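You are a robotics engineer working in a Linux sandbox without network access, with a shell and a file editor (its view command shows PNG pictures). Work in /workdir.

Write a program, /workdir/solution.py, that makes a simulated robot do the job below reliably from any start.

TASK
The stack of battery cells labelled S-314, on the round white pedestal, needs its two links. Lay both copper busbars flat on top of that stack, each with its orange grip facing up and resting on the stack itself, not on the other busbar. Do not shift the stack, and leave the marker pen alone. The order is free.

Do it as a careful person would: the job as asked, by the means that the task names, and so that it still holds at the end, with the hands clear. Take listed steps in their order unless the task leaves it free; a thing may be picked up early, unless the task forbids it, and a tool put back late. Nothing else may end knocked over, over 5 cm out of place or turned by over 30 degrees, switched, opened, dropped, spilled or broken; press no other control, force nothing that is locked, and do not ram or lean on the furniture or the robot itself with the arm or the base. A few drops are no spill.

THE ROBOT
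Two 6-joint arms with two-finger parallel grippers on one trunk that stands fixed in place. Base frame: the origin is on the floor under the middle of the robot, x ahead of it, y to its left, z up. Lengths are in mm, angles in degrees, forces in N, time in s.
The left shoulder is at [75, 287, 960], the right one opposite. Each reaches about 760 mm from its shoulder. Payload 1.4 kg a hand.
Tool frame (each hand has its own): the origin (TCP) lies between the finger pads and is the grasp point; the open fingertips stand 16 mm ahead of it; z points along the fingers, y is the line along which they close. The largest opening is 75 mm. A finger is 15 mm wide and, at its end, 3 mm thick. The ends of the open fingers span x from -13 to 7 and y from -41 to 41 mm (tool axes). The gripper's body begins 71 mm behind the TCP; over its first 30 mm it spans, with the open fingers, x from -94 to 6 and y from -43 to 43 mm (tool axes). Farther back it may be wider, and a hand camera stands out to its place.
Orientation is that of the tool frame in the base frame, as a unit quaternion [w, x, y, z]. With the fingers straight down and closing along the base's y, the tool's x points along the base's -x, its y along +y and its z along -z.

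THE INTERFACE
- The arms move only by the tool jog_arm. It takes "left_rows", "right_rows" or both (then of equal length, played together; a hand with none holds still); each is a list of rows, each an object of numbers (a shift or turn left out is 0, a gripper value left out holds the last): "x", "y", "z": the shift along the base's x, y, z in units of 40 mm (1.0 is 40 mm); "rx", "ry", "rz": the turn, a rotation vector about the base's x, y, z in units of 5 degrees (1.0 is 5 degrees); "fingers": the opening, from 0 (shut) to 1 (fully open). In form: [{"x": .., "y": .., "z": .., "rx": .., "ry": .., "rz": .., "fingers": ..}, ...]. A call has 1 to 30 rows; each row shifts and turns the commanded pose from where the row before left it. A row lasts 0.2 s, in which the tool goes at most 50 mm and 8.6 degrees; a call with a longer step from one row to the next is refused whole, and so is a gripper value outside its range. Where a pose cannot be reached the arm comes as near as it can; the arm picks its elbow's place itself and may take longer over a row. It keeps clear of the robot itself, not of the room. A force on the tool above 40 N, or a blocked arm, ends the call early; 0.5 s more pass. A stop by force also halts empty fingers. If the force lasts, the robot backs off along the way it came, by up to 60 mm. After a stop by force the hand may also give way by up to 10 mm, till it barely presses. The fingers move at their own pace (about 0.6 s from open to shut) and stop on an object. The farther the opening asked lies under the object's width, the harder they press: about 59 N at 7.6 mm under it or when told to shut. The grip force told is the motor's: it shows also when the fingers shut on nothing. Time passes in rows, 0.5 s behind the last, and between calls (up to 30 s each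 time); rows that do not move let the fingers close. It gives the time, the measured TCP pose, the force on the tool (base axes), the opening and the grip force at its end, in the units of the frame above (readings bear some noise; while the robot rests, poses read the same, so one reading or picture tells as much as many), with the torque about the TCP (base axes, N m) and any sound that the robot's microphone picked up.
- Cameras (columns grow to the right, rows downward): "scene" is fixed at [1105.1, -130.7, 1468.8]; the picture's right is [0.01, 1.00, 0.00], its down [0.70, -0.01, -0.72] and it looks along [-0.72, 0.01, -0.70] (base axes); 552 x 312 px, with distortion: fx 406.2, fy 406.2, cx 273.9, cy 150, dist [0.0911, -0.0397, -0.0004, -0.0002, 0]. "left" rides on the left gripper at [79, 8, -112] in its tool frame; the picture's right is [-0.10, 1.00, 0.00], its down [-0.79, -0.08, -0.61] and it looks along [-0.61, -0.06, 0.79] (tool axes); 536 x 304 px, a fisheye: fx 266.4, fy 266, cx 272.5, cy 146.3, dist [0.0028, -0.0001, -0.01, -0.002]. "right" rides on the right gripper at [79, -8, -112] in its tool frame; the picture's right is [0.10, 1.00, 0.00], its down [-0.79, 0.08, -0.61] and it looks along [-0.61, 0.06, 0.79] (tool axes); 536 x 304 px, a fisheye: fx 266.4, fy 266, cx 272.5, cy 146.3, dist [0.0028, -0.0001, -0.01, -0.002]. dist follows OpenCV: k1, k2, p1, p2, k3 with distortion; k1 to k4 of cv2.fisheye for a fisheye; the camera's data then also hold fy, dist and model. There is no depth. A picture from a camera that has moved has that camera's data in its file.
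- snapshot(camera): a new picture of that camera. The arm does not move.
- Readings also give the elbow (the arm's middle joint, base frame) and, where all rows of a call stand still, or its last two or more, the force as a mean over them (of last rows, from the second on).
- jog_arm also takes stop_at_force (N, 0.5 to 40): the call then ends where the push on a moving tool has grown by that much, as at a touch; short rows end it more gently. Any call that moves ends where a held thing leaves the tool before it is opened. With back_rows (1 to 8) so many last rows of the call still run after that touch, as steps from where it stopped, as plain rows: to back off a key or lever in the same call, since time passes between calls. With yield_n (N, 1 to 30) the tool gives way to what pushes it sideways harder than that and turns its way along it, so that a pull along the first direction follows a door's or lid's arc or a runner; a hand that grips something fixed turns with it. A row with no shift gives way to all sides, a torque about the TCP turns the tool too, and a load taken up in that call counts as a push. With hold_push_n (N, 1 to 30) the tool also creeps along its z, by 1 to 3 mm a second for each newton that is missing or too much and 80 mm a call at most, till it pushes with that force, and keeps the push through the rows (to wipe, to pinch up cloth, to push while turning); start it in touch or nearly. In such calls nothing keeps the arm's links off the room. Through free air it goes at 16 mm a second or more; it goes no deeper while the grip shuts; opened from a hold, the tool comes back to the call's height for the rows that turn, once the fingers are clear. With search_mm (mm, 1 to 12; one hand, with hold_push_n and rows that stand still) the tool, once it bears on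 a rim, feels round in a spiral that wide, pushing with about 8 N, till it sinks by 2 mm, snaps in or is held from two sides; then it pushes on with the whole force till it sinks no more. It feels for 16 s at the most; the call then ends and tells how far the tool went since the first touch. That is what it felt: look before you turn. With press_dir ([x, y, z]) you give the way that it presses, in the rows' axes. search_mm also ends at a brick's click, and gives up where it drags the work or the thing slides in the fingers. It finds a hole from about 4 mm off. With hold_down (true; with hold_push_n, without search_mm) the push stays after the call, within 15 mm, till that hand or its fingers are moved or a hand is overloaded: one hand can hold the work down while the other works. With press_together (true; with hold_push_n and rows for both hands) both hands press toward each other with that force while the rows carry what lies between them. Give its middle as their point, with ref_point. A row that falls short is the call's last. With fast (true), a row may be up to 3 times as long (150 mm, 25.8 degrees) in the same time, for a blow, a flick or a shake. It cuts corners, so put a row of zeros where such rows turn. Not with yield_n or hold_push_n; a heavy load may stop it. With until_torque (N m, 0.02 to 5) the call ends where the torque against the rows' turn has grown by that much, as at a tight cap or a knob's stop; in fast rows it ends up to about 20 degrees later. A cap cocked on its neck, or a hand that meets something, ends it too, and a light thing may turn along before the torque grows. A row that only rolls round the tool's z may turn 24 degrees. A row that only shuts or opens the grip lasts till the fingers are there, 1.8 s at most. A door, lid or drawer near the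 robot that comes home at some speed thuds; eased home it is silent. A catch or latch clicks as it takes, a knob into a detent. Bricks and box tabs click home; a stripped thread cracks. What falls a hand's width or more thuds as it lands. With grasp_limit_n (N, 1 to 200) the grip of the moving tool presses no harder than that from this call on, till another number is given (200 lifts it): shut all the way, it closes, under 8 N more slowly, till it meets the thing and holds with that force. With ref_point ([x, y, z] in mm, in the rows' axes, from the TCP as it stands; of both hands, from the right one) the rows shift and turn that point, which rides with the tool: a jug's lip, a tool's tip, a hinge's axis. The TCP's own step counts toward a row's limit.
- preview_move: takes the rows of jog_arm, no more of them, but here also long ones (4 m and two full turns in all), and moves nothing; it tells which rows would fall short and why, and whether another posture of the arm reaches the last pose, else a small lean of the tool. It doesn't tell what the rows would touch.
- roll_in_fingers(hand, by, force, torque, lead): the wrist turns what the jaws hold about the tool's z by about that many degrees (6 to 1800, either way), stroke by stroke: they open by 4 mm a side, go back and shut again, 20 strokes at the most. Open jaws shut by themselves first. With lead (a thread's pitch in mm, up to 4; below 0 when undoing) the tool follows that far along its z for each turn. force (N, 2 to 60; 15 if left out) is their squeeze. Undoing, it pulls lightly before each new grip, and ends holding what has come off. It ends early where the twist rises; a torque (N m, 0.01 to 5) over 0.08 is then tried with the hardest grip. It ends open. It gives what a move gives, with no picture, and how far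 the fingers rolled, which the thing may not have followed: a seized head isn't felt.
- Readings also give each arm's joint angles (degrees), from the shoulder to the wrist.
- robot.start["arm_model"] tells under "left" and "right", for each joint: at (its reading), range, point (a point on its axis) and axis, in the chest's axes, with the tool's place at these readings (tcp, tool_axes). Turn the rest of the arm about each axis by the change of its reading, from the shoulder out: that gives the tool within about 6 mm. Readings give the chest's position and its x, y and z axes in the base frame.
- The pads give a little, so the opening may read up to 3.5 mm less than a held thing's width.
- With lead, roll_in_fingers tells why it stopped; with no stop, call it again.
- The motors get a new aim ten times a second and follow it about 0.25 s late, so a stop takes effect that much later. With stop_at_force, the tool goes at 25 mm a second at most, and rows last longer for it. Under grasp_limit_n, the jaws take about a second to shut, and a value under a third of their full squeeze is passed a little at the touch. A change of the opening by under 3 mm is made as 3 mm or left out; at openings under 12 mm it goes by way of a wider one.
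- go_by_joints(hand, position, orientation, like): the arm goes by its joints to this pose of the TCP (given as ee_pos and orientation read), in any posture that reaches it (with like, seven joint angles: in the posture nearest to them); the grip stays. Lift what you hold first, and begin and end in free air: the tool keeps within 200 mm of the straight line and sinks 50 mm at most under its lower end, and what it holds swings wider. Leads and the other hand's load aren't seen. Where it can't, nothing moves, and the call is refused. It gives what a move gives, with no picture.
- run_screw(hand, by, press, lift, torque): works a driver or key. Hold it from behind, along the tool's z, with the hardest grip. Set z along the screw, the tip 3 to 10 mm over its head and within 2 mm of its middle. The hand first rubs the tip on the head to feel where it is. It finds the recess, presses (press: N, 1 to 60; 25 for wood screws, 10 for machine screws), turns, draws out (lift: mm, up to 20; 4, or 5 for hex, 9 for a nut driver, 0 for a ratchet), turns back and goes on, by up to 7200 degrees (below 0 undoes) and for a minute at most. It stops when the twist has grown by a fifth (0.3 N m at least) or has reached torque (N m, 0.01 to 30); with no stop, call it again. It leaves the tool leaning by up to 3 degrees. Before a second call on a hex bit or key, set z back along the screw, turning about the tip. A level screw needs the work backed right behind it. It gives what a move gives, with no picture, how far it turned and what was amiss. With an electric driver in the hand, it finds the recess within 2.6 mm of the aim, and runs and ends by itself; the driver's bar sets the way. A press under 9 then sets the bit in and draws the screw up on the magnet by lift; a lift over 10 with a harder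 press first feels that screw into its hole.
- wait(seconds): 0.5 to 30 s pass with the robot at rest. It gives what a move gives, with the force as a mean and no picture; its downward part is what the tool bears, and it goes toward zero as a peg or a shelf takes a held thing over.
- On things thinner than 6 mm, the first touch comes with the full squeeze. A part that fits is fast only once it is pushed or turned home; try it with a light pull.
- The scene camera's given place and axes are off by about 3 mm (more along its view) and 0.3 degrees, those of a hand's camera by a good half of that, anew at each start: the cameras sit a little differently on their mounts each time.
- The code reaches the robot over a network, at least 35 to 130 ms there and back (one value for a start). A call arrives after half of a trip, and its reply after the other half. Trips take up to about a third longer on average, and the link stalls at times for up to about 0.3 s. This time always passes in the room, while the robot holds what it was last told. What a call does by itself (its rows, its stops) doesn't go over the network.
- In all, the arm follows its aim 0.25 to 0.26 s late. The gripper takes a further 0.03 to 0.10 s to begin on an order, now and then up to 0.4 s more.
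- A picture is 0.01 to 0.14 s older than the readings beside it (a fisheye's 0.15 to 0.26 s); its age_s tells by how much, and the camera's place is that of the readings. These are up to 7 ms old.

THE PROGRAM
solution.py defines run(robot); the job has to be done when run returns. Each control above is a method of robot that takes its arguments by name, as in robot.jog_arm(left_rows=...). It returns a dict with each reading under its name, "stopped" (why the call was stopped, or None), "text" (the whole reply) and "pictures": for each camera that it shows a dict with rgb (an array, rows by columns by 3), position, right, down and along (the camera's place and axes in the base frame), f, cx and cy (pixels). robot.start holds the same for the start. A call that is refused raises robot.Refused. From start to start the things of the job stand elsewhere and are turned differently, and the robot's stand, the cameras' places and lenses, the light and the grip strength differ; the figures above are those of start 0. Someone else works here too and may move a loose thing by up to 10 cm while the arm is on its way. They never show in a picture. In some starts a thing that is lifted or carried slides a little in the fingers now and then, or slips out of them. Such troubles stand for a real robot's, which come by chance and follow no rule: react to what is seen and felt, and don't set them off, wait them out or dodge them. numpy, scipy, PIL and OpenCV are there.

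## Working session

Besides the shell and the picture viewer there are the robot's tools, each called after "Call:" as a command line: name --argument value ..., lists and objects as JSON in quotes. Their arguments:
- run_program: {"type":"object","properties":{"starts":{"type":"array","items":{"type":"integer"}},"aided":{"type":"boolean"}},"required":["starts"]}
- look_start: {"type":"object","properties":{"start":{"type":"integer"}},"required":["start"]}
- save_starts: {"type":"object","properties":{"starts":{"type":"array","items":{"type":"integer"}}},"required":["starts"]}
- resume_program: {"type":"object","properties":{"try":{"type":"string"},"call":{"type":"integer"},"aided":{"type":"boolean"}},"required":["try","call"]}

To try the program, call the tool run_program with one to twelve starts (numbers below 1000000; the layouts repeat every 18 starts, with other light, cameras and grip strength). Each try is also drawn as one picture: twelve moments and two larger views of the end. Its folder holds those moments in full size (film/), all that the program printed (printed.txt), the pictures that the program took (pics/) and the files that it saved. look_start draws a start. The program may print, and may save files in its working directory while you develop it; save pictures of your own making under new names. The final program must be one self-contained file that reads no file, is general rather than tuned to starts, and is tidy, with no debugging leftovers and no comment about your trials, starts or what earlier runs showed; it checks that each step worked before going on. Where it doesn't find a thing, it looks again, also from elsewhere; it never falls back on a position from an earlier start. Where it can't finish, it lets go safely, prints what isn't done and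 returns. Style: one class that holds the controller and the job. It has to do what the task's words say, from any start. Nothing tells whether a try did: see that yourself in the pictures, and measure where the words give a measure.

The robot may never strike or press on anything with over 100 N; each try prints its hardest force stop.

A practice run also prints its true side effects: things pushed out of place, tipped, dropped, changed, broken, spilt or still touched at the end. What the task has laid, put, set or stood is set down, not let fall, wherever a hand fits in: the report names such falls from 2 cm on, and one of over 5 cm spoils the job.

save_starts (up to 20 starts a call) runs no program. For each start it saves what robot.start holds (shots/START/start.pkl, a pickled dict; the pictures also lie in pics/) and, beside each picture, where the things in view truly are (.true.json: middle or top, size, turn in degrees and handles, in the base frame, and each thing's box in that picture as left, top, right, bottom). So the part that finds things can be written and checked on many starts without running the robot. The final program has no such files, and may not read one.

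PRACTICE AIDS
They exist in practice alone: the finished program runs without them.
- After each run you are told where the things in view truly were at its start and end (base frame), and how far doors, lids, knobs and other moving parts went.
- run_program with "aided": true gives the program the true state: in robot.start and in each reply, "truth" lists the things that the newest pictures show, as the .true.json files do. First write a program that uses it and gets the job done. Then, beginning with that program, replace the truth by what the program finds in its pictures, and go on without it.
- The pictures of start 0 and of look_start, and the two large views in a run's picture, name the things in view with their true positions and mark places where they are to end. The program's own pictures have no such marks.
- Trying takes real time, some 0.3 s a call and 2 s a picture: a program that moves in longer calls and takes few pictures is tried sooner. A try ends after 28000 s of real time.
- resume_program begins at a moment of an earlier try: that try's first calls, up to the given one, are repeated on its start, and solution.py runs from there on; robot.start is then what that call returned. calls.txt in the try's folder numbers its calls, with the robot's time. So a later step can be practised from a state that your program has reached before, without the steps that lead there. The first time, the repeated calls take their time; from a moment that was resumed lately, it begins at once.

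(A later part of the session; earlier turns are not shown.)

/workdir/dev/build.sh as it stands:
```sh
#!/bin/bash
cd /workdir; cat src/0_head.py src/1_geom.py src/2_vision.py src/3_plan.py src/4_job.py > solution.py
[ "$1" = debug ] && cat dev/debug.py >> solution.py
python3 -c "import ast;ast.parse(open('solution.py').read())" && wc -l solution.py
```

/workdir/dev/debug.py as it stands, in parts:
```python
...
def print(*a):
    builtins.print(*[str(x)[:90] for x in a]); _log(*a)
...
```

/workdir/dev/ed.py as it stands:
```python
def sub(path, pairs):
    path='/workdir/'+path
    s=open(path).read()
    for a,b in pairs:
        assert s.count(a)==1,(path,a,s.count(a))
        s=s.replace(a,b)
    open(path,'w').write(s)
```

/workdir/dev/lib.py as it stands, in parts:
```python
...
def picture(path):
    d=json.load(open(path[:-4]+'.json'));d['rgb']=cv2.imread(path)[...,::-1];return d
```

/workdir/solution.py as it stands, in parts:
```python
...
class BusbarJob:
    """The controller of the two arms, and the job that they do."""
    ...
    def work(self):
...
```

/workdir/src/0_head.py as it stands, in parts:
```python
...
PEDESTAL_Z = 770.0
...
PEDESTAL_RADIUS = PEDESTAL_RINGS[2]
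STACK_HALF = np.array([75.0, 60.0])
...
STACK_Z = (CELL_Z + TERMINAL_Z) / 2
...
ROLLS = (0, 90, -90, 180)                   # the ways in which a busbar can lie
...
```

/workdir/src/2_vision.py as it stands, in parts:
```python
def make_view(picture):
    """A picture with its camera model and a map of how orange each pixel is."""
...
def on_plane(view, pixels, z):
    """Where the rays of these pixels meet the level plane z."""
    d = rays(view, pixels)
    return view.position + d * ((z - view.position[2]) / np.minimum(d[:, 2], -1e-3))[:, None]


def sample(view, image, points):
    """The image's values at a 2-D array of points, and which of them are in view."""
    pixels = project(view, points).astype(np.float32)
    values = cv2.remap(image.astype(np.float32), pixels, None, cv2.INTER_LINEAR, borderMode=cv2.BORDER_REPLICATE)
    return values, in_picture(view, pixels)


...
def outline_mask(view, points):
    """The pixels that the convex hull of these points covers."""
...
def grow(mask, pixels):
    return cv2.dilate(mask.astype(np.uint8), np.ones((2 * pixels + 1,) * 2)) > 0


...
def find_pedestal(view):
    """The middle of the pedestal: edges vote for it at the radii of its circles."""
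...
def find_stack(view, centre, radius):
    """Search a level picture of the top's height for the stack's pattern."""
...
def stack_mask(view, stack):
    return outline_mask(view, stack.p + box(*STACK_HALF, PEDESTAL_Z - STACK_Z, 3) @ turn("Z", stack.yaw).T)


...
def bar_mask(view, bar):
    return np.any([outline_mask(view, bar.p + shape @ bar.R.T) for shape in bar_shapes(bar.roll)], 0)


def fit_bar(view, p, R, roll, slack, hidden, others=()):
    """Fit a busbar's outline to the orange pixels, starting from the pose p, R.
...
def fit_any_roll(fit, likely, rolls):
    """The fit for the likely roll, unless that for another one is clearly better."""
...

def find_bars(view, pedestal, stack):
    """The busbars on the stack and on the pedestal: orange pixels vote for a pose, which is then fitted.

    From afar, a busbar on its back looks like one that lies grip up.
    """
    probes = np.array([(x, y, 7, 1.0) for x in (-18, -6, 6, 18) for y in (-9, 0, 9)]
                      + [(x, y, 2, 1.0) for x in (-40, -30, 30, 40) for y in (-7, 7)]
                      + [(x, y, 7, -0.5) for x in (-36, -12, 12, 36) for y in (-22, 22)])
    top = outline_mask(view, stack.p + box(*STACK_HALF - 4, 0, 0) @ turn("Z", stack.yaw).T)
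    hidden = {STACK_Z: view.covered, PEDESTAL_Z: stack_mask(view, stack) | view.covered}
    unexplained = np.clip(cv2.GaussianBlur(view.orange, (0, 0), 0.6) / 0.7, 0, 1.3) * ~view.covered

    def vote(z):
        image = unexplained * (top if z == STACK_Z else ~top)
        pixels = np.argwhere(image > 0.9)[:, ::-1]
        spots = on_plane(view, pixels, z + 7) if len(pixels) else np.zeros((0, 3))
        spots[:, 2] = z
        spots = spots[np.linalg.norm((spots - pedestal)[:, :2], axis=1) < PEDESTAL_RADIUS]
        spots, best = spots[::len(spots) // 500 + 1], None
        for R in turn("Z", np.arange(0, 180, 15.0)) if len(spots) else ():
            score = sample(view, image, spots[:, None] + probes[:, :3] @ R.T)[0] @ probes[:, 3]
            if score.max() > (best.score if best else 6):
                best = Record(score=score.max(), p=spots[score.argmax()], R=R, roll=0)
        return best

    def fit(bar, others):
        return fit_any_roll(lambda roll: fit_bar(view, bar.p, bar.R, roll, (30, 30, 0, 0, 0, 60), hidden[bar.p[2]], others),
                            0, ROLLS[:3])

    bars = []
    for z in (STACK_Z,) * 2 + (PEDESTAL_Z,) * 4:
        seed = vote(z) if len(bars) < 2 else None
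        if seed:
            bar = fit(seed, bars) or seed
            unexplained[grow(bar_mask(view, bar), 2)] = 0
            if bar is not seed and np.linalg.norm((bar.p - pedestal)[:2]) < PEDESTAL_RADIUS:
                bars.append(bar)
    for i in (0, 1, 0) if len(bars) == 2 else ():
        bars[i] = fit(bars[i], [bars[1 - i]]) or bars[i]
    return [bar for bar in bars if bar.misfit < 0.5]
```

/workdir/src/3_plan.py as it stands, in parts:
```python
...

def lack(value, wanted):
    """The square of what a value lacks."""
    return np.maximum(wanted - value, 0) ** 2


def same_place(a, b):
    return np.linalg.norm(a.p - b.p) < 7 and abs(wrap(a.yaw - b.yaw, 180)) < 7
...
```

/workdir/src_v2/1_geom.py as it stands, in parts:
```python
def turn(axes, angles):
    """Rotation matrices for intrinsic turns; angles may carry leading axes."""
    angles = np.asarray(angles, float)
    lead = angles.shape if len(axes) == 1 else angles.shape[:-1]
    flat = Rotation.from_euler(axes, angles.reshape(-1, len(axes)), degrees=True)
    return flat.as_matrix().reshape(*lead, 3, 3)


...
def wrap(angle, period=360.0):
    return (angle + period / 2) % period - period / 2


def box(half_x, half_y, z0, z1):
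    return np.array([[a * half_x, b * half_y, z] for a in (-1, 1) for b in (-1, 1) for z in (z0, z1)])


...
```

Call:
run_program --starts '[126,127,128,129,130,131,132,133,134,135,136,137]' --aided true

```text
start 126: the program ran to its end; ended at 123 s after 92 calls; force stops 0; side effects: none; picture: runs/029_start126/film.png
truly, at the start (base frame, mm): copper busbar middle [622.0, -148.0, 777.0], turned 113.0 degrees; cell stack middle [767.0, -100.0, 818.0], turned 161.0 degrees; copper busbar middle [506.0, 136.0, 777.0], turned 58.0 degrees
truly, at the end (base frame, mm): copper busbar middle [754.0, -97.0, 868.0], turned 81.0 degrees; cell stack middle [767.0, -100.0, 818.0], turned 161.0 degrees; copper busbar middle [715.0, -91.0, 873.0], turned 79.0 degrees
Both busbars lie on the stack.

start 127: the program ran to its end; ended at 299 s after 179 calls; force stops 0; side effects: none; picture: runs/029_start127/film.png
truly, at the start (base frame, mm): copper busbar middle [535.0, 85.0, 777.0], turned -167.0 degrees; cell stack middle [650.0, -109.0, 818.0], turned 56.0 degrees; copper busbar middle [593.0, 160.0, 777.0], turned -15.0 degrees
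truly, at the end (base frame, mm): copper busbar middle [666.0, -96.0, 868.0], turned -35.0 degrees; cell stack middle [650.0, -109.0, 818.0], turned 56.0 degrees; copper busbar middle [636.0, -125.0, 868.0], turned -38.0 degrees
Setback: stopped in row 7 (right hand): the held thing left the tool; the commanded pose i
Setback: something has been moved.
Setback: stopped in row 5 (right hand): the held thing left the tool; the commanded pose i
Setback: the busbar is not where it was seen.
Setback: the busbar is not where it was seen.
Setback: the busbar is not where it was seen.
Setback: the busbar is not where it was seen.
Setback: the busbar is not where it was seen.
Not done: 2 of the two busbars not seen lying on the stack (the busbar is not where it was

start 128: the program ran to its end; ended at 128 s after 87 calls; force stops 0; side effects: none; picture: runs/029_start128/film.png
truly, at the start (base frame, mm): copper busbar middle [483.0, -42.0, 777.0], turned 127.0 degrees; cell stack middle [692.0, -13.0, 818.0], turned 99.0 degrees; copper busbar middle [559.0, 112.0, 777.0], turned 170.0 degrees
truly, at the end (base frame, mm): copper busbar middle [701.0, 3.0, 871.0], turned 114.0 degrees; cell stack middle [692.0, -13.0, 818.0], turned 99.0 degrees; copper busbar middle [672.0, -29.0, 871.0], turned 116.0 degrees
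Both busbars lie on the stack.

start 129: the program ran to its end; ended at 231 s after 163 calls; force stops 0; side effects: none; picture: runs/029_start129/film.png
truly, at the start (base frame, mm): copper busbar middle [491.0, -65.0, 777.0], turned 124.0 degrees; cell stack middle [790.0, -177.0, 818.0], turned -176.0 degrees; copper busbar middle [469.0, 33.0, 777.0], turned -131.0 degrees
truly, at the end (base frame, mm): copper busbar middle [776.0, -175.0, 868.0], turned 92.0 degrees; cell stack middle [790.0, -177.0, 818.0], turned -176.0 degrees; copper busbar middle [740.0, -182.0, 873.0], turned -87.0 degrees
Setback: stopped in row 5 (right hand): the held thing left the tool; the commanded pose i
Setback: the busbar has slipped.
Setback: stopped in row 1 (right hand): the held thing left the tool; the commanded pose i
Setback: stopped in row 6 (right hand): the held thing left the tool; the commanded pose i
Both busbars lie on the stack.

start 130: the program ran to its end; ended at 133 s after 103 calls; force stops 0; side effects: none; picture: runs/029_start130/film.png
truly, at the start (base frame, mm): copper busbar middle [655.0, -211.0, 777.0], turned -141.0 degrees; cell stack middle [808.0, -135.0, 818.0], turned 45.0 degrees; copper busbar middle [579.0, -5.0, 777.0], turned 84.0 degrees
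truly, at the end (base frame, mm): copper busbar middle [767.0, -167.0, 873.0], turned 128.0 degrees; cell stack middle [808.0, -135.0, 818.0], turned 45.0 degrees; copper busbar middle [800.0, -142.0, 868.0], turned 118.0 degrees
Both busbars lie on the stack.

start 131: the program ran to its end; ended at 190 s after 141 calls; force stops 0; side effects: none; picture: runs/029_start131/film.png
truly, at the start (base frame, mm): copper busbar middle [670.0, 50.0, 777.0], turned 23.0 degrees; cell stack middle [786.0, -48.0, 818.0], turned -134.0 degrees; copper busbar middle [508.0, 44.0, 777.0], turned -121.0 degrees
truly, at the end (base frame, mm): copper busbar middle [737.0, -83.0, 873.0], turned -50.0 degrees; cell stack middle [786.0, -48.0, 818.0], turned -134.0 degrees; copper busbar middle [774.0, -56.0, 868.0], turned -52.0 degrees
Both busbars lie on the stack.

start 132: the program ran to its end; ended at 151 s after 106 calls; force stops 0; side effects: none; picture: runs/029_start132/film.png
truly, at the start (base frame, mm): copper busbar middle [472.0, -37.0, 777.0], turned -2.0 degrees; cell stack middle [692.0, -27.0, 818.0], turned 27.0 degrees; copper busbar middle [537.0, 60.0, 777.0], turned 85.0 degrees; marker pen middle [643.0, 77.0, 779.0], turned -135.0 degrees
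truly, at the end (base frame, mm): copper busbar middle [706.0, -18.0, 868.0], turned -62.0 degrees; cell stack middle [692.0, -27.0, 818.0], turned 27.0 degrees; copper busbar middle [671.0, -38.0, 868.0], turned 114.0 degrees
Setback: something has been moved.
Both busbars lie on the stack.

start 133: the program ran to its end; ended at 203 s after 138 calls; force stops 0; side effects: none; picture: runs/029_start133/film.png
truly, at the start (base frame, mm): copper busbar middle [530.0, 72.0, 777.0], turned -60.0 degrees; cell stack middle [681.0, -62.0, 818.0], turned 80.0 degrees; copper busbar middle [596.0, 107.0, 777.0], turned 158.0 degrees
truly, at the end (base frame, mm): copper busbar middle [704.0, -49.0, 871.0], turned -78.0 degrees; cell stack middle [681.0, -62.0, 818.0], turned 80.0 degrees; copper busbar middle [660.0, -76.0, 871.0], turned 99.0 degrees
Setback: stopped in row 5 (left hand): the held thing left the tool; the commanded pose is
Setback: stopped in row 6 (right hand): the held thing left the tool; the commanded pose i
Both busbars lie on the stack.

start 134: the program ran to its end; ended at 174 s after 124 calls; force stops 0; side effects: none; picture: runs/029_start134/film.png
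truly, at the start (base frame, mm): copper busbar middle [537.0, -99.0, 777.0], turned -158.0 degrees; cell stack middle [760.0, -70.0, 818.0], turned -141.0 degrees; copper busbar middle [624.0, 116.0, 777.0], turned -135.0 degrees
truly, at the end (base frame, mm): copper busbar middle [754.0, -75.0, 868.0], turned -53.0 degrees; cell stack middle [760.0, -70.0, 818.0], turned -141.0 degrees; copper busbar middle [717.0, -99.0, 873.0], turned -54.0 degrees
Setback: something has been moved.
Both busbars lie on the stack.

start 135: the program ran to its end; ended at 202 s after 153 calls; force stops 0; side effects: none; picture: runs/029_start135/film.png
truly, at the start (base frame, mm): copper busbar middle [569.0, 57.0, 777.0], turned 53.0 degrees; cell stack middle [713.0, -107.0, 818.0], turned 65.0 degrees; copper busbar middle [549.0, 156.0, 777.0], turned -78.0 degrees
truly, at the end (base frame, mm): copper busbar middle [718.0, -90.0, 868.0], turned 144.0 degrees; cell stack middle [713.0, -107.0, 818.0], turned 65.0 degrees; copper busbar middle [691.0, -149.0, 873.0], turned -29.0 degrees
Both busbars lie on the stack.

start 136: the program ran to its end; ended at 204 s after 141 calls; force stops 0; side effects: none; picture: runs/029_start136/film.png
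truly, at the start (base frame, mm): copper busbar middle [659.0, -18.0, 777.0], turned -165.0 degrees; cell stack middle [685.0, -225.0, 818.0], turned 37.0 degrees; copper busbar middle [579.0, 47.0, 777.0], turned -101.0 degrees
truly, at the end (base frame, mm): copper busbar middle [671.0, -231.0, 868.0], turned -62.0 degrees; cell stack middle [685.0, -225.0, 818.0], turned 37.0 degrees; copper busbar middle [702.0, -209.0, 868.0], turned -62.0 degrees
Setback: something has been moved.
Both busbars lie on the stack.

start 137: the program ran to its end; ended at 138 s after 93 calls; force stops 0; side effects: none; picture: runs/029_start137/film.png
truly, at the start (base frame, mm): copper busbar middle [523.0, -34.0, 777.0], turned 124.0 degrees; cell stack middle [703.0, -130.0, 818.0], turned 110.0 degrees; copper busbar middle [491.0, 100.0, 777.0], turned -150.0 degrees
truly, at the end (base frame, mm): copper busbar middle [726.0, -129.0, 871.0], turned 106.0 degrees; cell stack middle [703.0, -130.0, 818.0], turned 110.0 degrees; copper busbar middle [681.0, -129.0, 871.0], turned -79.0 degrees
Setback: something has been moved.
Both busbars lie on the stack.
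```

```bash
cd /workdir && cut -c1-250 runs/029_start127/log.txt | tail -42; ls runs/029_start127/pics | tail -20
```

```text
140 let_go  [666 -96 868 y-35 t0] [593 160 777 y-15 t0]
146 survey stack [ 655.2 -108.1] y56 [672.2 -93.7 863.5] y145 r0 m0.09 s1.15 mg9 way[  9.5 -23.1 -34.5] laid=True | [598.5 160.  770. ] y166 r0 m0.08 s1.23 [666 -96 868 y-35 t0] [593 160 777 y-15 t0]
146 choose_grasp left ends=False cost 21 head 346 tilt 45 layer right [666 -96 868 y-35 t0] [593 160 777 y-15 t0]
152 sight d[ 5.4 -9.6 12.9] E[ 0.2 -5.3  0.4] miss[-55.7   8.4  39.3] r0 m0.02 str326 [666 -96 868 y-35 t0] [593 160 777 y-15 t0]
154 sight d[ 4.6 -8.7 12.2] E[-1.8 -5.8 -0.6] miss[-12.2  -1.5  20.1] r0 m0.01 str345 [666 -96 868 y-35 t0] [593 160 777 y-15 t0]
158 touch_down err [ 1.3 -0.   4.8] str349 [666 -96 868 y-35 t0] [593 160 777 y-15 t0]
158 sight d[ 4.7 -5.  12.9] E[-3.2 -5.5 -0.8] miss[-1.9 -2.8  2.6] r0 m0.01 str355 [666 -96 868 y-35 t0] [593 160 777 y-15 t0]
160 check_hold [-6.3  1.4 36.3] rot[-71.2  -0.3 -60.1] w24.2 [666 -96 868 y-35 t0] [588 159 807 y-13 t2]
164 check_hold [-4.3  1.7 35.6] rot[-72.3   1.8 -58.3] w23.8 [666 -96 868 y-35 t0] [553 66 810 y-39 t6]
164 hover [560.  52. 770.] y324 tilt 49 cost 8 err [-3.2  3.8 -6.6] [666 -96 868 y-35 t0] [553 66 810 y-39 t6]
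169 touch_down err [-1.   4.1  0.5] str368 [666 -96 868 y-35 t0] [555 66 782 y-38 t7]
172 let_go  [666 -96 868 y-35 t0] [555 67 777 y-38 t0]
177 survey stack [ 655.2 -108.1] y56 [672.2 -93.6 863.5] y145 r0 m0.08 s1.15 mg9 way[  9.4 -23.  -34.4] laid=True | [561.2  67.9 770. ] y143 r0 m0.11 s1.10 [666 -96 868 y-35 t0] [555 67 777 y-38 t0]
177 choose_grasp right ends=True cost 1 head 413 tilt 45 layer right [666 -96 868 y-35 t0] [555 67 777 y-38 t0]
184 sight d[ 0.8  4.5 -7.5] E[ 1.4  5.2 -1.4] miss[-60.8   0.3  46.7] r0 m0.05 str422 [666 -96 868 y-35 t0] [555 67 777 y-38 t0]
186 sight d[-1.7  6.5 -5.6] E[ 1.2  5.2 -1.2] miss[-10.8  -2.   21.2] r0 m0.06 str483 [666 -96 868 y-35 t0] [555 67 777 y-38 t0]
191 touch_down err [4.4 4.3 4.2] str486 [666 -96 868 y-35 t0] [557 69 777 y-40 t0]
191 sight d[-0.2  8.  -4.3] E[ 1.5  3.  -0.7] miss[ 4.3 -0.9  4.1] r0 m0.13 str486 [666 -96 868 y-35 t0] [557 69 777 y-40 t0]
195 check_hold [14.5  0.2 17.3] rot[-0.3  0.1 -1.2] w42.9 [666 -96 868 y-35 t0] [553 66 808 y-39 t1]
200 check_hold [15.1 -0.2 16.7] rot[ 0.1 -0.5 -0.9] w42.9 [666 -96 868 y-35 t0] [634 -125 905 y-38 t24]
200 hover [ 642.6 -123.7  861. ] y-39 tilt 66 cost 4 err [-3.  -1.5 -3.4] [666 -96 868 y-35 t0] [634 -125 905 y-38 t24]
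207 touch_down err [-2.9  2.3 -0.6] str429 [666 -96 868 y-35 t0] [635 -124 873 y-38 t24]
207 correct 3.7 [-0.4  3.7] off [4.8 4.  0.7] 0.4 tilt 66.0 [666 -96 868 y-35 t0] [635 -124 873 y-38 t24]
214 touch_down err [-2.7  1.9 -0.2] str427 [666 -96 868 y-35 t0] [635 -127 873 y-39 t24]
214 correct 1.4 [-0.3  1.5] off [5.1 2.5 0.5] 0.7 tilt 66.0 [666 -96 868 y-35 t0] [635 -127 873 y-39 t24]
217 let_go  [666 -96 868 y-35 t0] [636 -125 868 y-38 t0]
223 survey stack [ 654.9 -108.4] y56 [651.7 -96.9 863.5] y19 r0 m0.46 s0.87 mg14 way[ -6.6 -36.7  -8.7] laid=False | [ 664.2 -121.7  863.5] y25 r0 m0.44 s0.89 mg11 way[ -6.4 -38.6  -6.6] laid=False [666 -96 868 y-35 t0] [636 -125 868 y-38 t0]
223 choose_grasp left ends=True cost 62 head 289 tilt 82 layer right [666 -96 868 y-35 t0] [636 -125 868 y-38 t0]
Setback: the busbar is not where it was seen.
238 survey stack [ 654.9 -108.4] y56 [651.8 -97.  863.5] y19 r0 m0.46 s0.86 mg14 way[ -6.5 -36.8  -8.8] laid=False | [ 663.9 -121.8  863.5] y25 r0 m0.43 s0.89 mg11 way[ -6.5 -38.5  -6.5] laid=False [666 -96 868 y-35 t0] [636 -125 868 y-38 t0]
238 choose_grasp left ends=True cost 82 head 289 tilt 82 layer right [666 -96 868 y-35 t0] [636 -125 868 y-38 t0]
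Setback: the busbar is not where it was seen.
252 survey stack [ 654.9 -108.5] y56 [651.8 -97.2 863.5] y18 r0 m0.46 s0.88 mg14 way[ -6.3 -36.8  -9.1] laid=False | [ 663.4 -121.8  863.5] y23 r0 m0.44 s0.89 mg11 way[ -6.4 -38.2  -7.1] laid=False [666 -96 868 y-35 t0] [636 -125 868 y-38 t0]
252 choose_grasp left ends=True cost 104 head 288 tilt 82 layer right [666 -96 868 y-35 t0] [636 -125 868 y-38 t0]
Setback: the busbar is not where it was seen.
267 survey stack [ 654.9 -108.4] y56 [651.3 -96.9 863.5] y19 r0 m0.46 s0.88 mg14 way[ -6.5 -37.   -8.5] laid=False | [ 664.1 -121.7  863.5] y25 r0 m0.43 s0.91 mg11 way[ -6.5 -38.5  -6.5] laid=False [666 -96 868 y-35 t0] [636 -125 868 y-38 t0]
267 choose_grasp left ends=True cost 110 head 307 tilt 70 layer right [666 -96 868 y-35 t0] [636 -125 868 y-38 t0]
Setback: the busbar is not where it was seen.
284 survey stack [ 654.9 -108.4] y56 [651.7 -97.1 863.5] y19 r0 m0.46 s0.86 mg14 way[ -6.4 -37.   -8.9] laid=False | [ 664.  -121.7  863.5] y25 r0 m0.44 s0.87 mg11 way[ -6.5 -38.5  -6.5] laid=False [666 -96 868 y-35 t0] [636 -125 868 y-38 t0]
284 choose_grasp left ends=True cost 122 head 289 tilt 82 layer right [666 -96 868 y-35 t0] [636 -125 868 y-38 t0]
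Setback: the busbar is not where it was seen.
Not done: 2 of the two busbars not seen lying on the stack (the busbar is not where it was seen).
185_left.json
185_left.png
187_scene.json
187_scene.png
189_scene.json
189_scene.png
190_left.json
190_left.png
192_scene.json
192_scene.png
194_scene.json
194_scene.png
195_left.json
195_left.png
198_scene.json
198_scene.png
200_scene.json
200_scene.png
201_left.json
201_left.png
```

View /workdir/runs/029_start127/film.png

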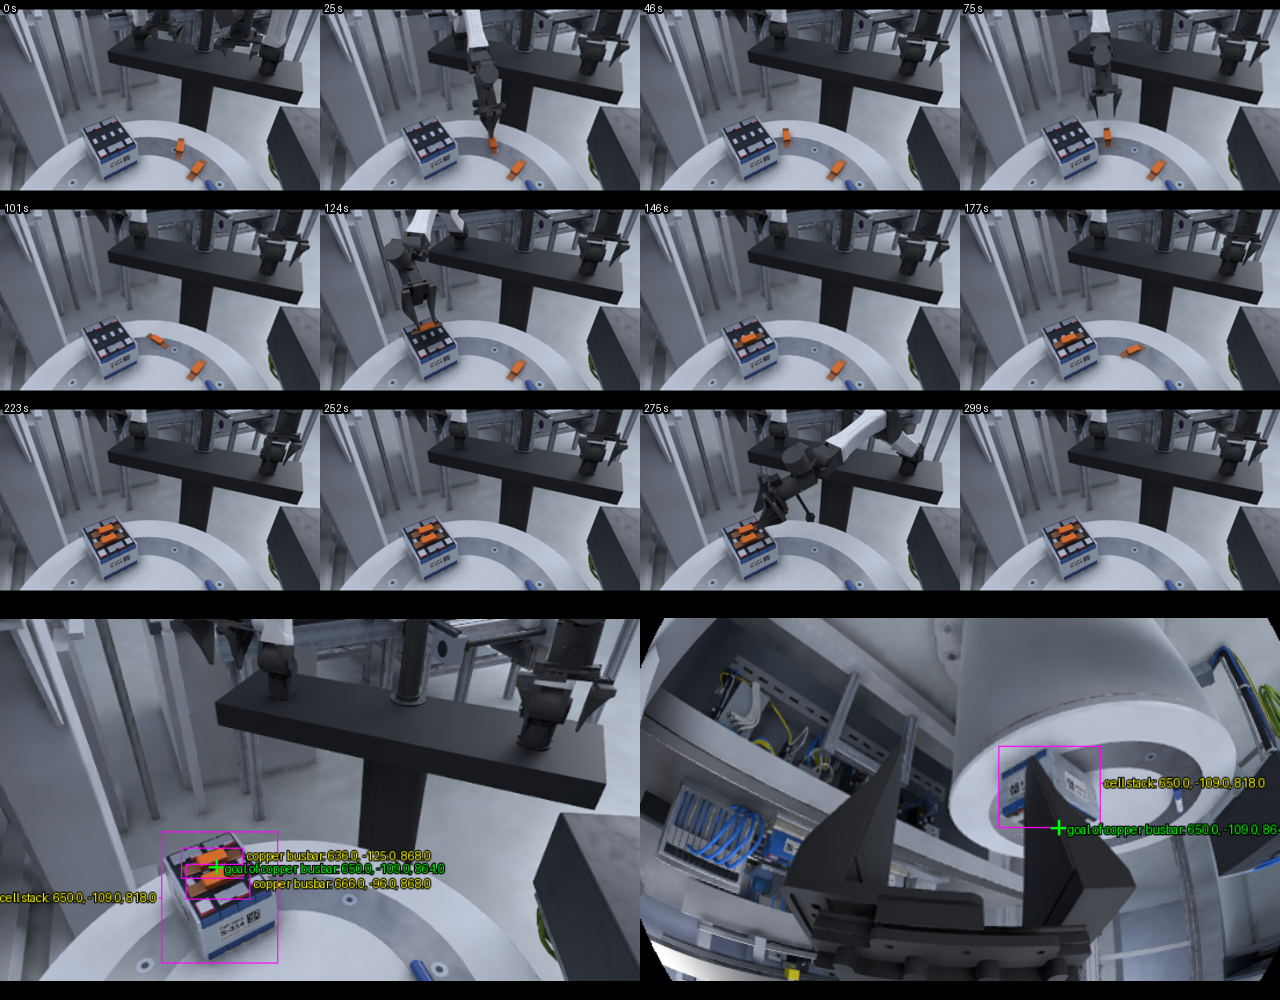

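```bash
cd /workdir && ls runs/029_start127 runs/029_start127/pics | head -30; cat dev/lib.py; cat dev/t2.py; cat dev/ed.py; ls runs | wc -l; head -5 runs/029_start127/calls.txt
```

```text
runs/029_start127:
calls.txt
cmd.txt
film
film.png
log.txt
pics
printed.txt
solution.py

runs/029_start127/pics:
000_left.json
000_left.png
000_right.json
000_right.png
000_scene.json
000_scene.png
004_scene.json
004_scene.png
007_scene.json
007_scene.png
008_right.json
008_right.png
010_right.json
010_right.png
015_right.json
015_right.png
018_right.json
018_right.png
024_scene.json
import sys,pickle,json,time,os
for n in ('0_head','1_geom','2_vision','3_plan','4_job'):
    if os.path.exists(f'/workdir/src/{n}.py'): exec(compile(open(f'/workdir/src/{n}.py').read(),n,'exec'))
np.set_printoptions(precision=1,suppress=True,linewidth=200)
def start(s): return pickle.load(open(f'/workdir/shots/{s}/start.pkl','rb'))
def truth(s): return json.load(open(f'/workdir/shots/{s}/pics/000_scene.true.json'))['things']
def picture(path):
    d=json.load(open(path[:-4]+'.json'));d['rgb']=cv2.imread(path)[...,::-1];return d
exec(open('/workdir/dev/lib.py').read())
for s in range(int(sys.argv[1]),int(sys.argv[2])):
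    v=make_view(start(s)['pictures']['scene']);T=truth(s)
    t=[x for x in T if 'stack' in x['name']]
    t0=time.time();ped=find_pedestal(v);st=find_stack(v,ped,330) if ped is not None else None
    if st is None: print(s,'NO STACK',ped,t);continue
    t=t[0];pen=find_pen(v,ped,st);t1=time.time()
    bars=find_bars(v,ped,st)
    e=st.p[:2]-t['centre'][:2]
    vis=in_picture(v,project(v,st.p+box(45,45,0,14)),2).mean()
    o=f'{s} st {e} {wrap(st.yaw-t["yaw"]):.1f} {st.score:.2f} vis {vis:.2f} pen {pen is not None} n={len(bars)}'
    bad=len(bars)!=2 or st.score<.85 or vis<1 or pen is None
    for b in T:
        if 'bus' in b['name'] and bars:
            f=min(bars,key=lambda f:np.linalg.norm(f.p[:2]-b['centre'][:2]));d=f.p[:2]-b['centre'][:2]-e;dy=wrap(f.yaw-b["yaw"],180)
            o+=f' | {d} {f.p[2]:.0f} {dy:.1f} r{f.roll} {f.misfit:.2f} {f.seen:.2f}'
            bad|=np.linalg.norm(d)>6 or abs(dy)>3 or f.misfit>.17 or f.roll
    if bad or len(sys.argv)>3: print(o,f'{t1-t0:.1f} {time.time()-t1:.1f}')
def sub(path, pairs):
    path='/workdir/'+path
    s=open(path).read()
    for a,b in pairs:
        assert s.count(a)==1,(path,a,s.count(a))
        s=s.replace(a,b)
    open(path,'w').write(s)
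61
1 2.6 s jog_arm
2 5.9 s jog_arm
3 6.0 s snapshot
4 13.8 s jog_arm
5 13.9 s snapshot
```

```bash
cd /workdir && cat runs/029_start127/pics/004_scene.json; echo; cat > dev/mkset.py <<'EOF'
import glob,re,json,os
out=[]
for d in sorted(glob.glob('/workdir/runs/*_start*')):
    if not os.path.exists(d+'/log.txt'): continue
    calls=[l.split() for l in open(d+'/calls.txt') if re.match(r'\d+ [\d.]+ s',l)]
    pics=sorted(glob.glob(d+'/pics/*_scene.png'))
    T={int(c[0]):float(c[1]) for c in calls}
    for l in open(d+'/log.txt'):
        m=re.match(r'(\d+) survey',l)
        if not m: continue
        tr=re.findall(r'\[(-?\d+) (-?\d+) (-?\d+) y(-?\d+) t(\d+)\]',l)
        if len(tr)!=2: continue
        t=int(m.group(1))
        c=[p for p in pics if abs(T.get(int(os.path.basename(p)[:3])-1,-99)-t)<3.5 and T.get(int(os.path.basename(p)[:3])-1,-99)<t+.6]
        if c: out.append((c[-1],[[int(x) for x in b] for b in tr]))
json.dump(out,open('/workdir/dev/set.json','w'));print(len(out))
EOF
python3 dev/mkset.py; grep -n snapshot runs/029_start127/calls.txt | head -12; ls runs/029_start127/pics/*.png | head -16; tail -3 runs/029_start127/calls.txt
```

```text
{"position": [1058.1, 232.1, 1392.2], "right": [-0.3957, 0.9184, 0.0], "down": [0.5563, 0.2397, -0.7957], "along": [-0.7307, -0.3148, -0.6057], "f": 411.2, "cx": 273.9, "cy": 150.0, "fy": 411.2, "dist": [0.0911, -0.0397, -0.0004, -0.0002, 0], "model": "radial", "age_s": 0.101}
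99
3:3 6.0 s snapshot
5:5 13.9 s snapshot
6:6 14.1 s snapshot
8:8 16.2 s snapshot
12:12 19.7 s snapshot
15:15 22.9 s snapshot
19:19 32.6 s snapshot
21:21 40.0 s snapshot
23:23 46.4 s snapshot
25:25 53.0 s snapshot
26:26 53.2 s snapshot
28:28 55.4 s snapshot
runs/029_start127/pics/000_left.png
runs/029_start127/pics/000_right.png
runs/029_start127/pics/000_scene.png
runs/029_start127/pics/004_scene.png
runs/029_start127/pics/007_scene.png
runs/029_start127/pics/008_right.png
runs/029_start127/pics/010_right.png
runs/029_start127/pics/015_right.png
runs/029_start127/pics/018_right.png
runs/029_start127/pics/024_scene.png
runs/029_start127/pics/027_scene.png
runs/029_start127/pics/030_scene.png
runs/029_start127/pics/033_scene.png
runs/029_start127/pics/034_right.png
runs/029_start127/pics/036_right.png
runs/029_start127/pics/041_right.png
177 292.4 s snapshot
178 293.2 s snapshot
179 299.2 s jog_arm
```

```bash
cd /workdir && cat > dev/mkset.py <<'EOF'
import glob,re,json,os
out=[]
for d in sorted(glob.glob('/workdir/runs/*_start*')):
    if not os.path.exists(d+'/log.txt'): continue
    calls=[float(l.split()[1]) for l in open(d+'/calls.txt') if re.match(r'\d+ [\d.]+ s snapshot',l)]
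    pics=[p for p in sorted(glob.glob(d+'/pics/*.png')) if not os.path.basename(p).startswith('000')]
    if len(pics)!=len(calls): print('skip',d,len(pics),len(calls)); continue
    for l in open(d+'/log.txt'):
        m=re.match(r'(\d+) survey',l)
        if not m: continue
        tr=re.findall(r'\[(-?\d+) (-?\d+) (-?\d+) y(-?\d+) t(\d+)\]',l)
        if len(tr)!=2: continue
        t=int(m.group(1))
        c=[p for p,tt in zip(pics,calls) if 'scene' in p and t-1<tt<t+1.5]
        if c: out.append((c[0],[[int(x) for x in b] for b in tr]))
json.dump(out,open('/workdir/dev/set.json','w'));print(len(out))
EOF
python3 dev/mkset.py
cat > dev/t7.py <<'EOF'
exec(open('/workdir/dev/lib.py').read())
S=json.load(open('/workdir/dev/set.json'));n=0;tt=0
for path,tr in S[int(sys.argv[1])::int(sys.argv[2])]:
    if len(sys.argv)>3 and sys.argv[3] not in path: continue
    v=make_view(picture(path));ped=find_pedestal(v);st=find_stack(v,ped,330)
    if st is None: print(path,'NO STACK');continue
    t0=time.time();bars=find_bars(v,ped,st);tt+=time.time()-t0;n+=1
    o=f'{path[14:]} st{st.score:.2f} n={len(bars)}';bad=len(bars)!=2
    for b in tr:
        if bars:
            f=min(bars,key=lambda f:np.linalg.norm(f.p[:2]-b[:2]));d=f.p[:2]-b[:2];dy=wrap(f.yaw-b[3],180)
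            o+=f' | {b} {d} {f.p[2]:.0f} {dy:.1f} r{f.roll} {f.misfit:.2f} {f.seen:.2f}'
            bad|=np.linalg.norm(d)>14 or abs(dy)>5 or f.misfit>.2
    if bad or len(sys.argv)>3: print(o)
print(n,tt/n)
EOF
export OMP_NUM_THREADS=1 OPENBLAS_NUM_THREADS=1; (python3 dev/t7.py 0 2 > /tmp/a.txt & python3 dev/t7.py 1 2 > /tmp/b.txt; wait); cat /tmp/a.txt /tmp/b.txt
```

```text
skip /workdir/runs/017_start1 6 48
skip /workdir/runs/018_start22 79 99
skip /workdir/runs/019_start4 94 132
skip /workdir/runs/020_start22 28 34
skip /workdir/runs/021_start1 11 59
skip /workdir/runs/022_start22 27 47
skip /workdir/runs/023_start4 21 59
skip /workdir/runs/024_start22 12 35
skip /workdir/runs/025_start22 22 42
skip /workdir/runs/026_start4 9 47
skip /workdir/runs/027_start4 6 44
233
014_start3/pics/004_scene.png st0.94 n=2 | [491, -65, 777, 124, 0] [-14.    2.2] 770 0.3 r0 0.08 1.02 | [469, 33, 777, -131, 0] [-13.6   4.5] 770 -1.2 r0 0.09 1.07
014_start3/pics/053_scene.png st0.94 n=2 | [804, -177, 868, 91, 0] [-7.4  0.3] 864 -0.2 r0 0.10 1.15 | [469, 33, 777, -131, 0] [-13.7   4.5] 770 -1.2 r0 0.09 1.07
016_start23/pics/075_scene.png st0.91 n=2 | [670, 50, 777, 23, 0] [-10.2  -9.1] 770 -0.7 r0 0.09 1.11 | [779, -49, 868, -56, 0] [-12.5  -7.5] 864 -2.3 r0 0.03 1.11
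016_start23/pics/140_scene.png st0.92 n=2 | [744, -77, 873, -48, 0] [ -9.4 -14.6] 864 -2.7 r0 0.03 1.08 | [779, -49, 868, -56, 0] [-12.6  -7.4] 864 -2.1 r0 0.03 1.11
029_start127/pics/177_scene.png st0.87 n=2 | [666, -96, 868, -35, 0] [-14.3  -0.9] 864 53.6 r0 0.46 0.87 | [636, -125, 868, -38, 0] [28.2  3.3] 864 62.8 r0 0.44 0.89
029_start127/pics/187_scene.png st0.87 n=2 | [666, -96, 868, -35, 0] [-14.2  -1.2] 864 53.0 r0 0.46 0.88 | [636, -125, 868, -38, 0] [27.4  3.2] 864 61.3 r0 0.44 0.89
029_start127/pics/198_scene.png st0.87 n=2 | [666, -96, 868, -35, 0] [-14.3  -1.1] 864 53.6 r0 0.46 0.86 | [636, -125, 868, -38, 0] [28.   3.3] 864 62.8 r0 0.44 0.87
117 0.1490198220962133
014_start3/pics/013_scene.png st0.94 n=2 | [582, -37, 777, 135, 0] [-11.6   2.2] 770 0.3 r0 0.08 1.06 | [469, 33, 777, -131, 0] [-13.7   4.5] 770 -1.3 r0 0.09 1.07
016_start23/pics/013_scene.png st0.91 n=2 | [670, 50, 777, 23, 0] [-10.1  -9.1] 770 -0.7 r0 0.08 1.11 | [471, -26, 777, -121, 0] [-10.9  -9. ] 770 1.2 r0 0.09 1.06
016_start23/pics/104_scene.png st0.91 n=2 | [564, -40, 777, -14, 0] [-10.7  -9.5] 770 -1.0 r0 0.08 1.04 | [779, -49, 868, -56, 0] [-12.5  -7.5] 864 -2.2 r0 0.03 1.11
029_start127/pics/182_scene.png st0.87 n=2 | [666, -96, 868, -35, 0] [-14.2  -1. ] 864 53.5 r0 0.46 0.86 | [636, -125, 868, -38, 0] [27.9  3.2] 864 62.8 r0 0.43 0.89
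029_start127/pics/192_scene.png st0.87 n=2 | [666, -96, 868, -35, 0] [-14.7  -0.9] 864 54.3 r0 0.46 0.88 | [636, -125, 868, -38, 0] [28.1  3.3] 864 62.8 r0 0.43 0.91
116 0.14286660942538032
```

```bash
cd /workdir && cp -r src src_v3 && python3 - <<'EOF'
exec(open('dev/ed.py').read())
s=open('src/2_vision.py').read()
i=s.index('def find_bars(')
new='''def find_bars(view, pedestal, stack):
    """The busbars on the stack and on the pedestal: orange pixels vote for a pose, which is then fitted.

    Two grips side by side also vote for poses across both, so a poor result is tried anew within each
    range of turns.  From afar, a busbar on its back looks like one that lies grip up.
    """
    probes = np.array([(x, y, 7, 1.0) for x in (-18, -6, 6, 18) for y in (-9, 0, 9)]
                      + [(x, y, 2, 1.0) for x in (-40, -30, 30, 40) for y in (-7, 7)]
                      + [(x, y, 7, -0.5) for x in (-36, -12, 12, 36) for y in (-22, 22)])
    top = outline_mask(view, stack.p + box(*STACK_HALF - 4, 0, 0) @ turn("Z", stack.yaw).T)
    hidden = {STACK_Z: view.covered, PEDESTAL_Z: stack_mask(view, stack) | view.covered}
    orange = np.clip(cv2.GaussianBlur(view.orange, (0, 0), 0.6) / 0.7, 0, 1.3) * ~view.covered

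    def vote(image, z, yaws):
        pixels = np.argwhere(image > 0.9)[:, ::-1]
        spots = on_plane(view, pixels, z + 7) if len(pixels) else np.zeros((0, 3))
        spots[:, 2] = z
        spots = spots[np.linalg.norm((spots - pedestal)[:, :2], axis=1) < PEDESTAL_RADIUS]
        spots, best = spots[::len(spots) // 500 + 1], None
        for R in turn("Z", yaws) if len(spots) else ():
            score = sample(view, image, spots[:, None] + probes[:, :3] @ R.T)[0] @ probes[:, 3]
            if score.max() > (best.score if best else 6):
                best = Record(score=score.max(), p=spots[score.argmax()], R=R, roll=0)
        return best

    def fit(bar, others):
        return fit_any_roll(lambda roll: fit_bar(view, bar.p, bar.R, roll, (30, 30, 0, 0, 0, 60), hidden[bar.p[2]], others),
                            0, ROLLS[:3])

    def explain(first_yaws):
        bars, unexplained = [], orange.copy()
        for z in (STACK_Z,) * 2 + (PEDESTAL_Z,) * 4:
            seed = len(bars) < 2 and vote(unexplained * (top if z == STACK_Z else ~top), z, every_yaw if bars else first_yaws)
            if seed:
                bar = fit(seed, bars) or seed
                unexplained[grow(bar_mask(view, bar), 2)] = 0
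                if bar is not seed and np.linalg.norm((bar.p - pedestal)[:2]) < PEDESTAL_RADIUS:
                    bars.append(bar)
        for i in (0, 1, 0) if len(bars) == 2 else ():
            bars[i] = fit(bars[i], [bars[1 - i]]) or bars[i]
        return bars

    every_yaw = np.arange(0, 180, 15.0)
    bars = explain(every_yaw)
    if any(bar.misfit > 0.2 for bar in bars):
        bars = max([bars, *map(explain, np.split(every_yaw, 4))], key=lambda bars: sum(lack(bar.misfit, 0.5) for bar in bars))
    return [bar for bar in bars if bar.misfit < 0.5]
'''
open('src/2_vision.py','w').write(s[:i]+new)
sub('src/3_plan.py',[('''def lack(value, wanted):
    """The square of what a value lacks."""
    return np.maximum(wanted - value, 0) ** 2


''','')])
sub('src/1_geom.py',[('''def box(half_x''','''def lack(value, wanted):
    """The square of what a value lacks."""
    return np.maximum(wanted - value, 0) ** 2


def box(half_x''')])
EOF
export OMP_NUM_THREADS=1 OPENBLAS_NUM_THREADS=1; python3 dev/t7.py 0 1 029_start127; grep -E "Setback|survey|put_back|check_hold" runs/029_start129/log.txt | cut -c1-230
```

```text
029_start127/pics/004_scene.png st0.91 n=2 | [535, 85, 777, -167, 0] [5.6 0.9] 770 0.3 r0 0.09 1.11 | [593, 160, 777, -15, 0] [ 5.5 -0.1] 770 1.0 r0 0.08 1.23
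029_start127/pics/024_scene.png st0.91 n=2 | [528, 56, 777, -151, 0] [6.  0.8] 770 -0.7 r0 0.10 1.09 | [593, 160, 777, -15, 0] [ 5.5 -0. ] 770 0.9 r0 0.08 1.23
029_start127/pics/030_scene.png st0.91 n=2 | [535, -39, 777, -149, 0] [6.  1.1] 770 -0.5 r0 0.10 1.07 | [593, 160, 777, -15, 0] [ 5.6 -0. ] 770 0.9 r0 0.08 1.23
029_start127/pics/047_scene.png st0.91 n=2 | [532, -37, 777, -149, 0] [5.9 1.3] 770 -0.2 r0 0.11 1.06 | [593, 160, 777, -15, 0] [ 5.6 -0. ] 770 1.0 r0 0.08 1.23
029_start127/pics/076_scene.png st0.91 n=2 | [535, 3, 777, -107, 0] [5.4 1. ] 770 -1.3 r0 0.13 1.07 | [593, 160, 777, -15, 0] [ 5.6 -0. ] 770 0.9 r0 0.08 1.23
029_start127/pics/115_scene.png st0.90 n=2 | [666, -96, 868, -35, 0] [6.2 2.3] 864 -0.3 r0 0.09 1.15 | [593, 160, 777, -15, 0] [ 5.5 -0. ] 770 1.0 r0 0.08 1.23
029_start127/pics/141_scene.png st0.90 n=2 | [666, -96, 868, -35, 0] [6.2 2.4] 864 -0.3 r0 0.08 1.15 | [555, 67, 777, -38, 0] [6.2 0.9] 770 0.6 r0 0.11 1.10
029_start127/pics/177_scene.png st0.87 n=2 | [666, -96, 868, -35, 0] [5.7 1.8] 864 -0.1 r0 0.06 1.03 | [636, -125, 868, -38, 0] [7.7 3. ] 864 -0.1 r0 0.05 1.02
029_start127/pics/182_scene.png st0.87 n=2 | [666, -96, 868, -35, 0] [5.8 1.9] 864 -0.3 r0 0.06 1.03 | [636, -125, 868, -38, 0] [7.7 3. ] 864 -0.4 r0 0.05 1.02
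029_start127/pics/187_scene.png st0.87 n=2 | [666, -96, 868, -35, 0] [5.7 1.8] 864 -0.4 r0 0.06 1.03 | [636, -125, 868, -38, 0] [7.6 2.9] 864 -0.3 r0 0.05 1.03
029_start127/pics/192_scene.png st0.87 n=2 | [666, -96, 868, -35, 0] [5.6 1.7] 864 -0.0 r0 0.06 1.03 | [636, -125, 868, -38, 0] [7.6 2.9] 864 -0.3 r0 0.04 1.02
029_start127/pics/198_scene.png st0.87 n=2 | [666, -96, 868, -35, 0] [5.8 1.8] 864 -0.2 r0 0.06 1.03 | [636, -125, 868, -38, 0] [7.6 2.9] 864 -0.3 r0 0.04 1.03
12 0.8519405523935953
6 survey stack [ 784.  -175.2] y-177 [462.7  38.  770. ] y48 r0 m0.09 s1.09 | [483.8 -61.  770. ] y124 r0 m0.09 s1.03 [491 -65 777 y124 t0] [469 33 777 y-131 t0]
Setback: stopped in row 5 (right hand): the held thing left the tool; the commanded pose is now the measured one.
27 survey stack [ 784.  -175.2] y-177 [462.7  38.  770. ] y48 r0 m0.09 s1.09 | [478.3 -63.1 770. ] y123 r0 m0.09 s1.03 [485 -67 777 y122 t0] [469 33 777 y-131 t0]
43 check_hold [12.1 -1.1 20.6] rot[ 0.7 -1.9 -0.5] w42.9 [484 -69 808 y122 t1] [469 33 777 y-131 t0]
49 check_hold [12.6 -1.9 19.2] rot[ 1.6 -2.7 -0.2] w42.9 [768 -176 897 y92 t27] [469 33 777 y-131 t0]
72 survey stack [ 783.8 -175.2] y-177 [ 770.3 -172.7  863.5] y92 r0 m0.06 s1.13 mg11 way[ 17.4 -31.1 -42.4] laid=True | [462.7  38.  770. ] y48 r0 m0.09 s1.09 [776 -175 868 y92 t0] [469 33 777 y-131 t0]
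87 check_hold [11.9  0.5 20.6] rot[-66.6   3.1 -59.9] w24.2 [776 -175 868 y92 t0] [466 30 809 y-133 t1]
92 check_hold [12.  -0.8 19.7] rot[-63.9   4.7 -59.4] w24.2 [776 -175 868 y92 t0] [557 -35 814 y167 t3]
107 survey stack [ 783.9 -175.2] y-177 [ 770.3 -172.7  863.5] y92 r0 m0.05 s1.13 mg11 way[ 17.4 -31.1 -42.4] laid=True | [552.1 -31.4 770. ] y170 r0 m0.06 s1.07 [776 -175 868 y92 t0] [558 -35 777 y170 t0]
Setback: the busbar has slipped.
Setback: stopped in row 1 (right hand): the held thing left the tool; the commanded pose is now the measured one.
130 survey stack [ 783.8 -175.2] y-177 [ 770.4 -172.7  863.5] y92 r0 m0.06 s1.13 mg11 way[ 17.5 -31.2 -42.5] laid=True | [550.9 -33.4 770. ] y6 r0 m0.07 s1.06 [776 -175 868 y92 t0] [557 -37 777 y-173 t0]
145 check_hold [10.1 -0.4 21.2] rot[-65.4   3.  -63.6] w24.2 [776 -175 868 y92 t0] [553 -37 805 y-173 t1]
149 check_hold [11.2 -0.6 19.8] rot[-64.9   3.1 -63.7] w24.2 [776 -175 868 y92 t0] [582 -104 802 y-121 t3]
162 survey stack [ 783.8 -175.2] y-177 [ 770.2 -172.7  863.5] y92 r0 m0.06 s1.13 mg11 way[ 17.4 -31.1 -42.4] laid=True | [583.3 -97.  770. ] y58 r0 m0.08 s1.05 [776 -175 868 y92 t0] [590 -100 777 y-121 t0]
178 check_hold [11.4 -1.6 20.5] rot[ 0.4  0.2 -2.3] w43.2 [776 -175 868 y92 t0] [589 -102 806 y-120 t1]
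Setback: stopped in row 6 (right hand): the held thing left the tool; the commanded pose is now the measured one.
187 survey stack [ 783.8 -175.2] y-177 [ 770.3 -172.7  863.5] y92 r0 m0.06 s1.13 mg11 way[ 17.4 -31.1 -42.4] laid=True | [ 600.8 -125.6  770. ] y59 r0 m0.08 s1.05 [776 -175 868 y92 t0] [608 -129 777 y-120 t0]
203 check_hold [10.2 -1.1 21.5] rot[ 1.  -0.2 -0.9] w42.9 [776 -175 868 y92 t0] [607 -129 810 y-120 t0]
208 check_hold [10.9 -1.6 20.6] rot[ 2.1 -0.7 -0.4] w42.9 [776 -175 868 y92 t0] [739 -186 909 y-87 t23]
231 survey stack [ 783.9 -175. ] y-177 [ 769.9 -172.8  863.5] y92 r0 m0.05 s1.12 mg12 way[ 17.2 -30.7 -42.2] laid=True | [ 732.3 -180.1  863.5] y92 r0 m0.04 s1.07 mg10 way[-20.4   7.2 -17.2] laid=True [776 -175 868 y92 t0] [740 -1
```

```bash
cd /workdir && cat > dev/stage_repick.py <<'EOF'


def run(robot):
    job = BusbarJob(robot)
    lay, done = job.lay, []
    def staged():
        lay()
        done.append(1)
        if len(done) in (1, 3):
            job.before_fall = list(job.world.bars)
            print('STAGED as fallen')
    job.lay = staged
    job.work()
EOF
dev/build.sh debug; cat dev/stage_repick.py >> solution.py
```

```text
1321 solution.py
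```

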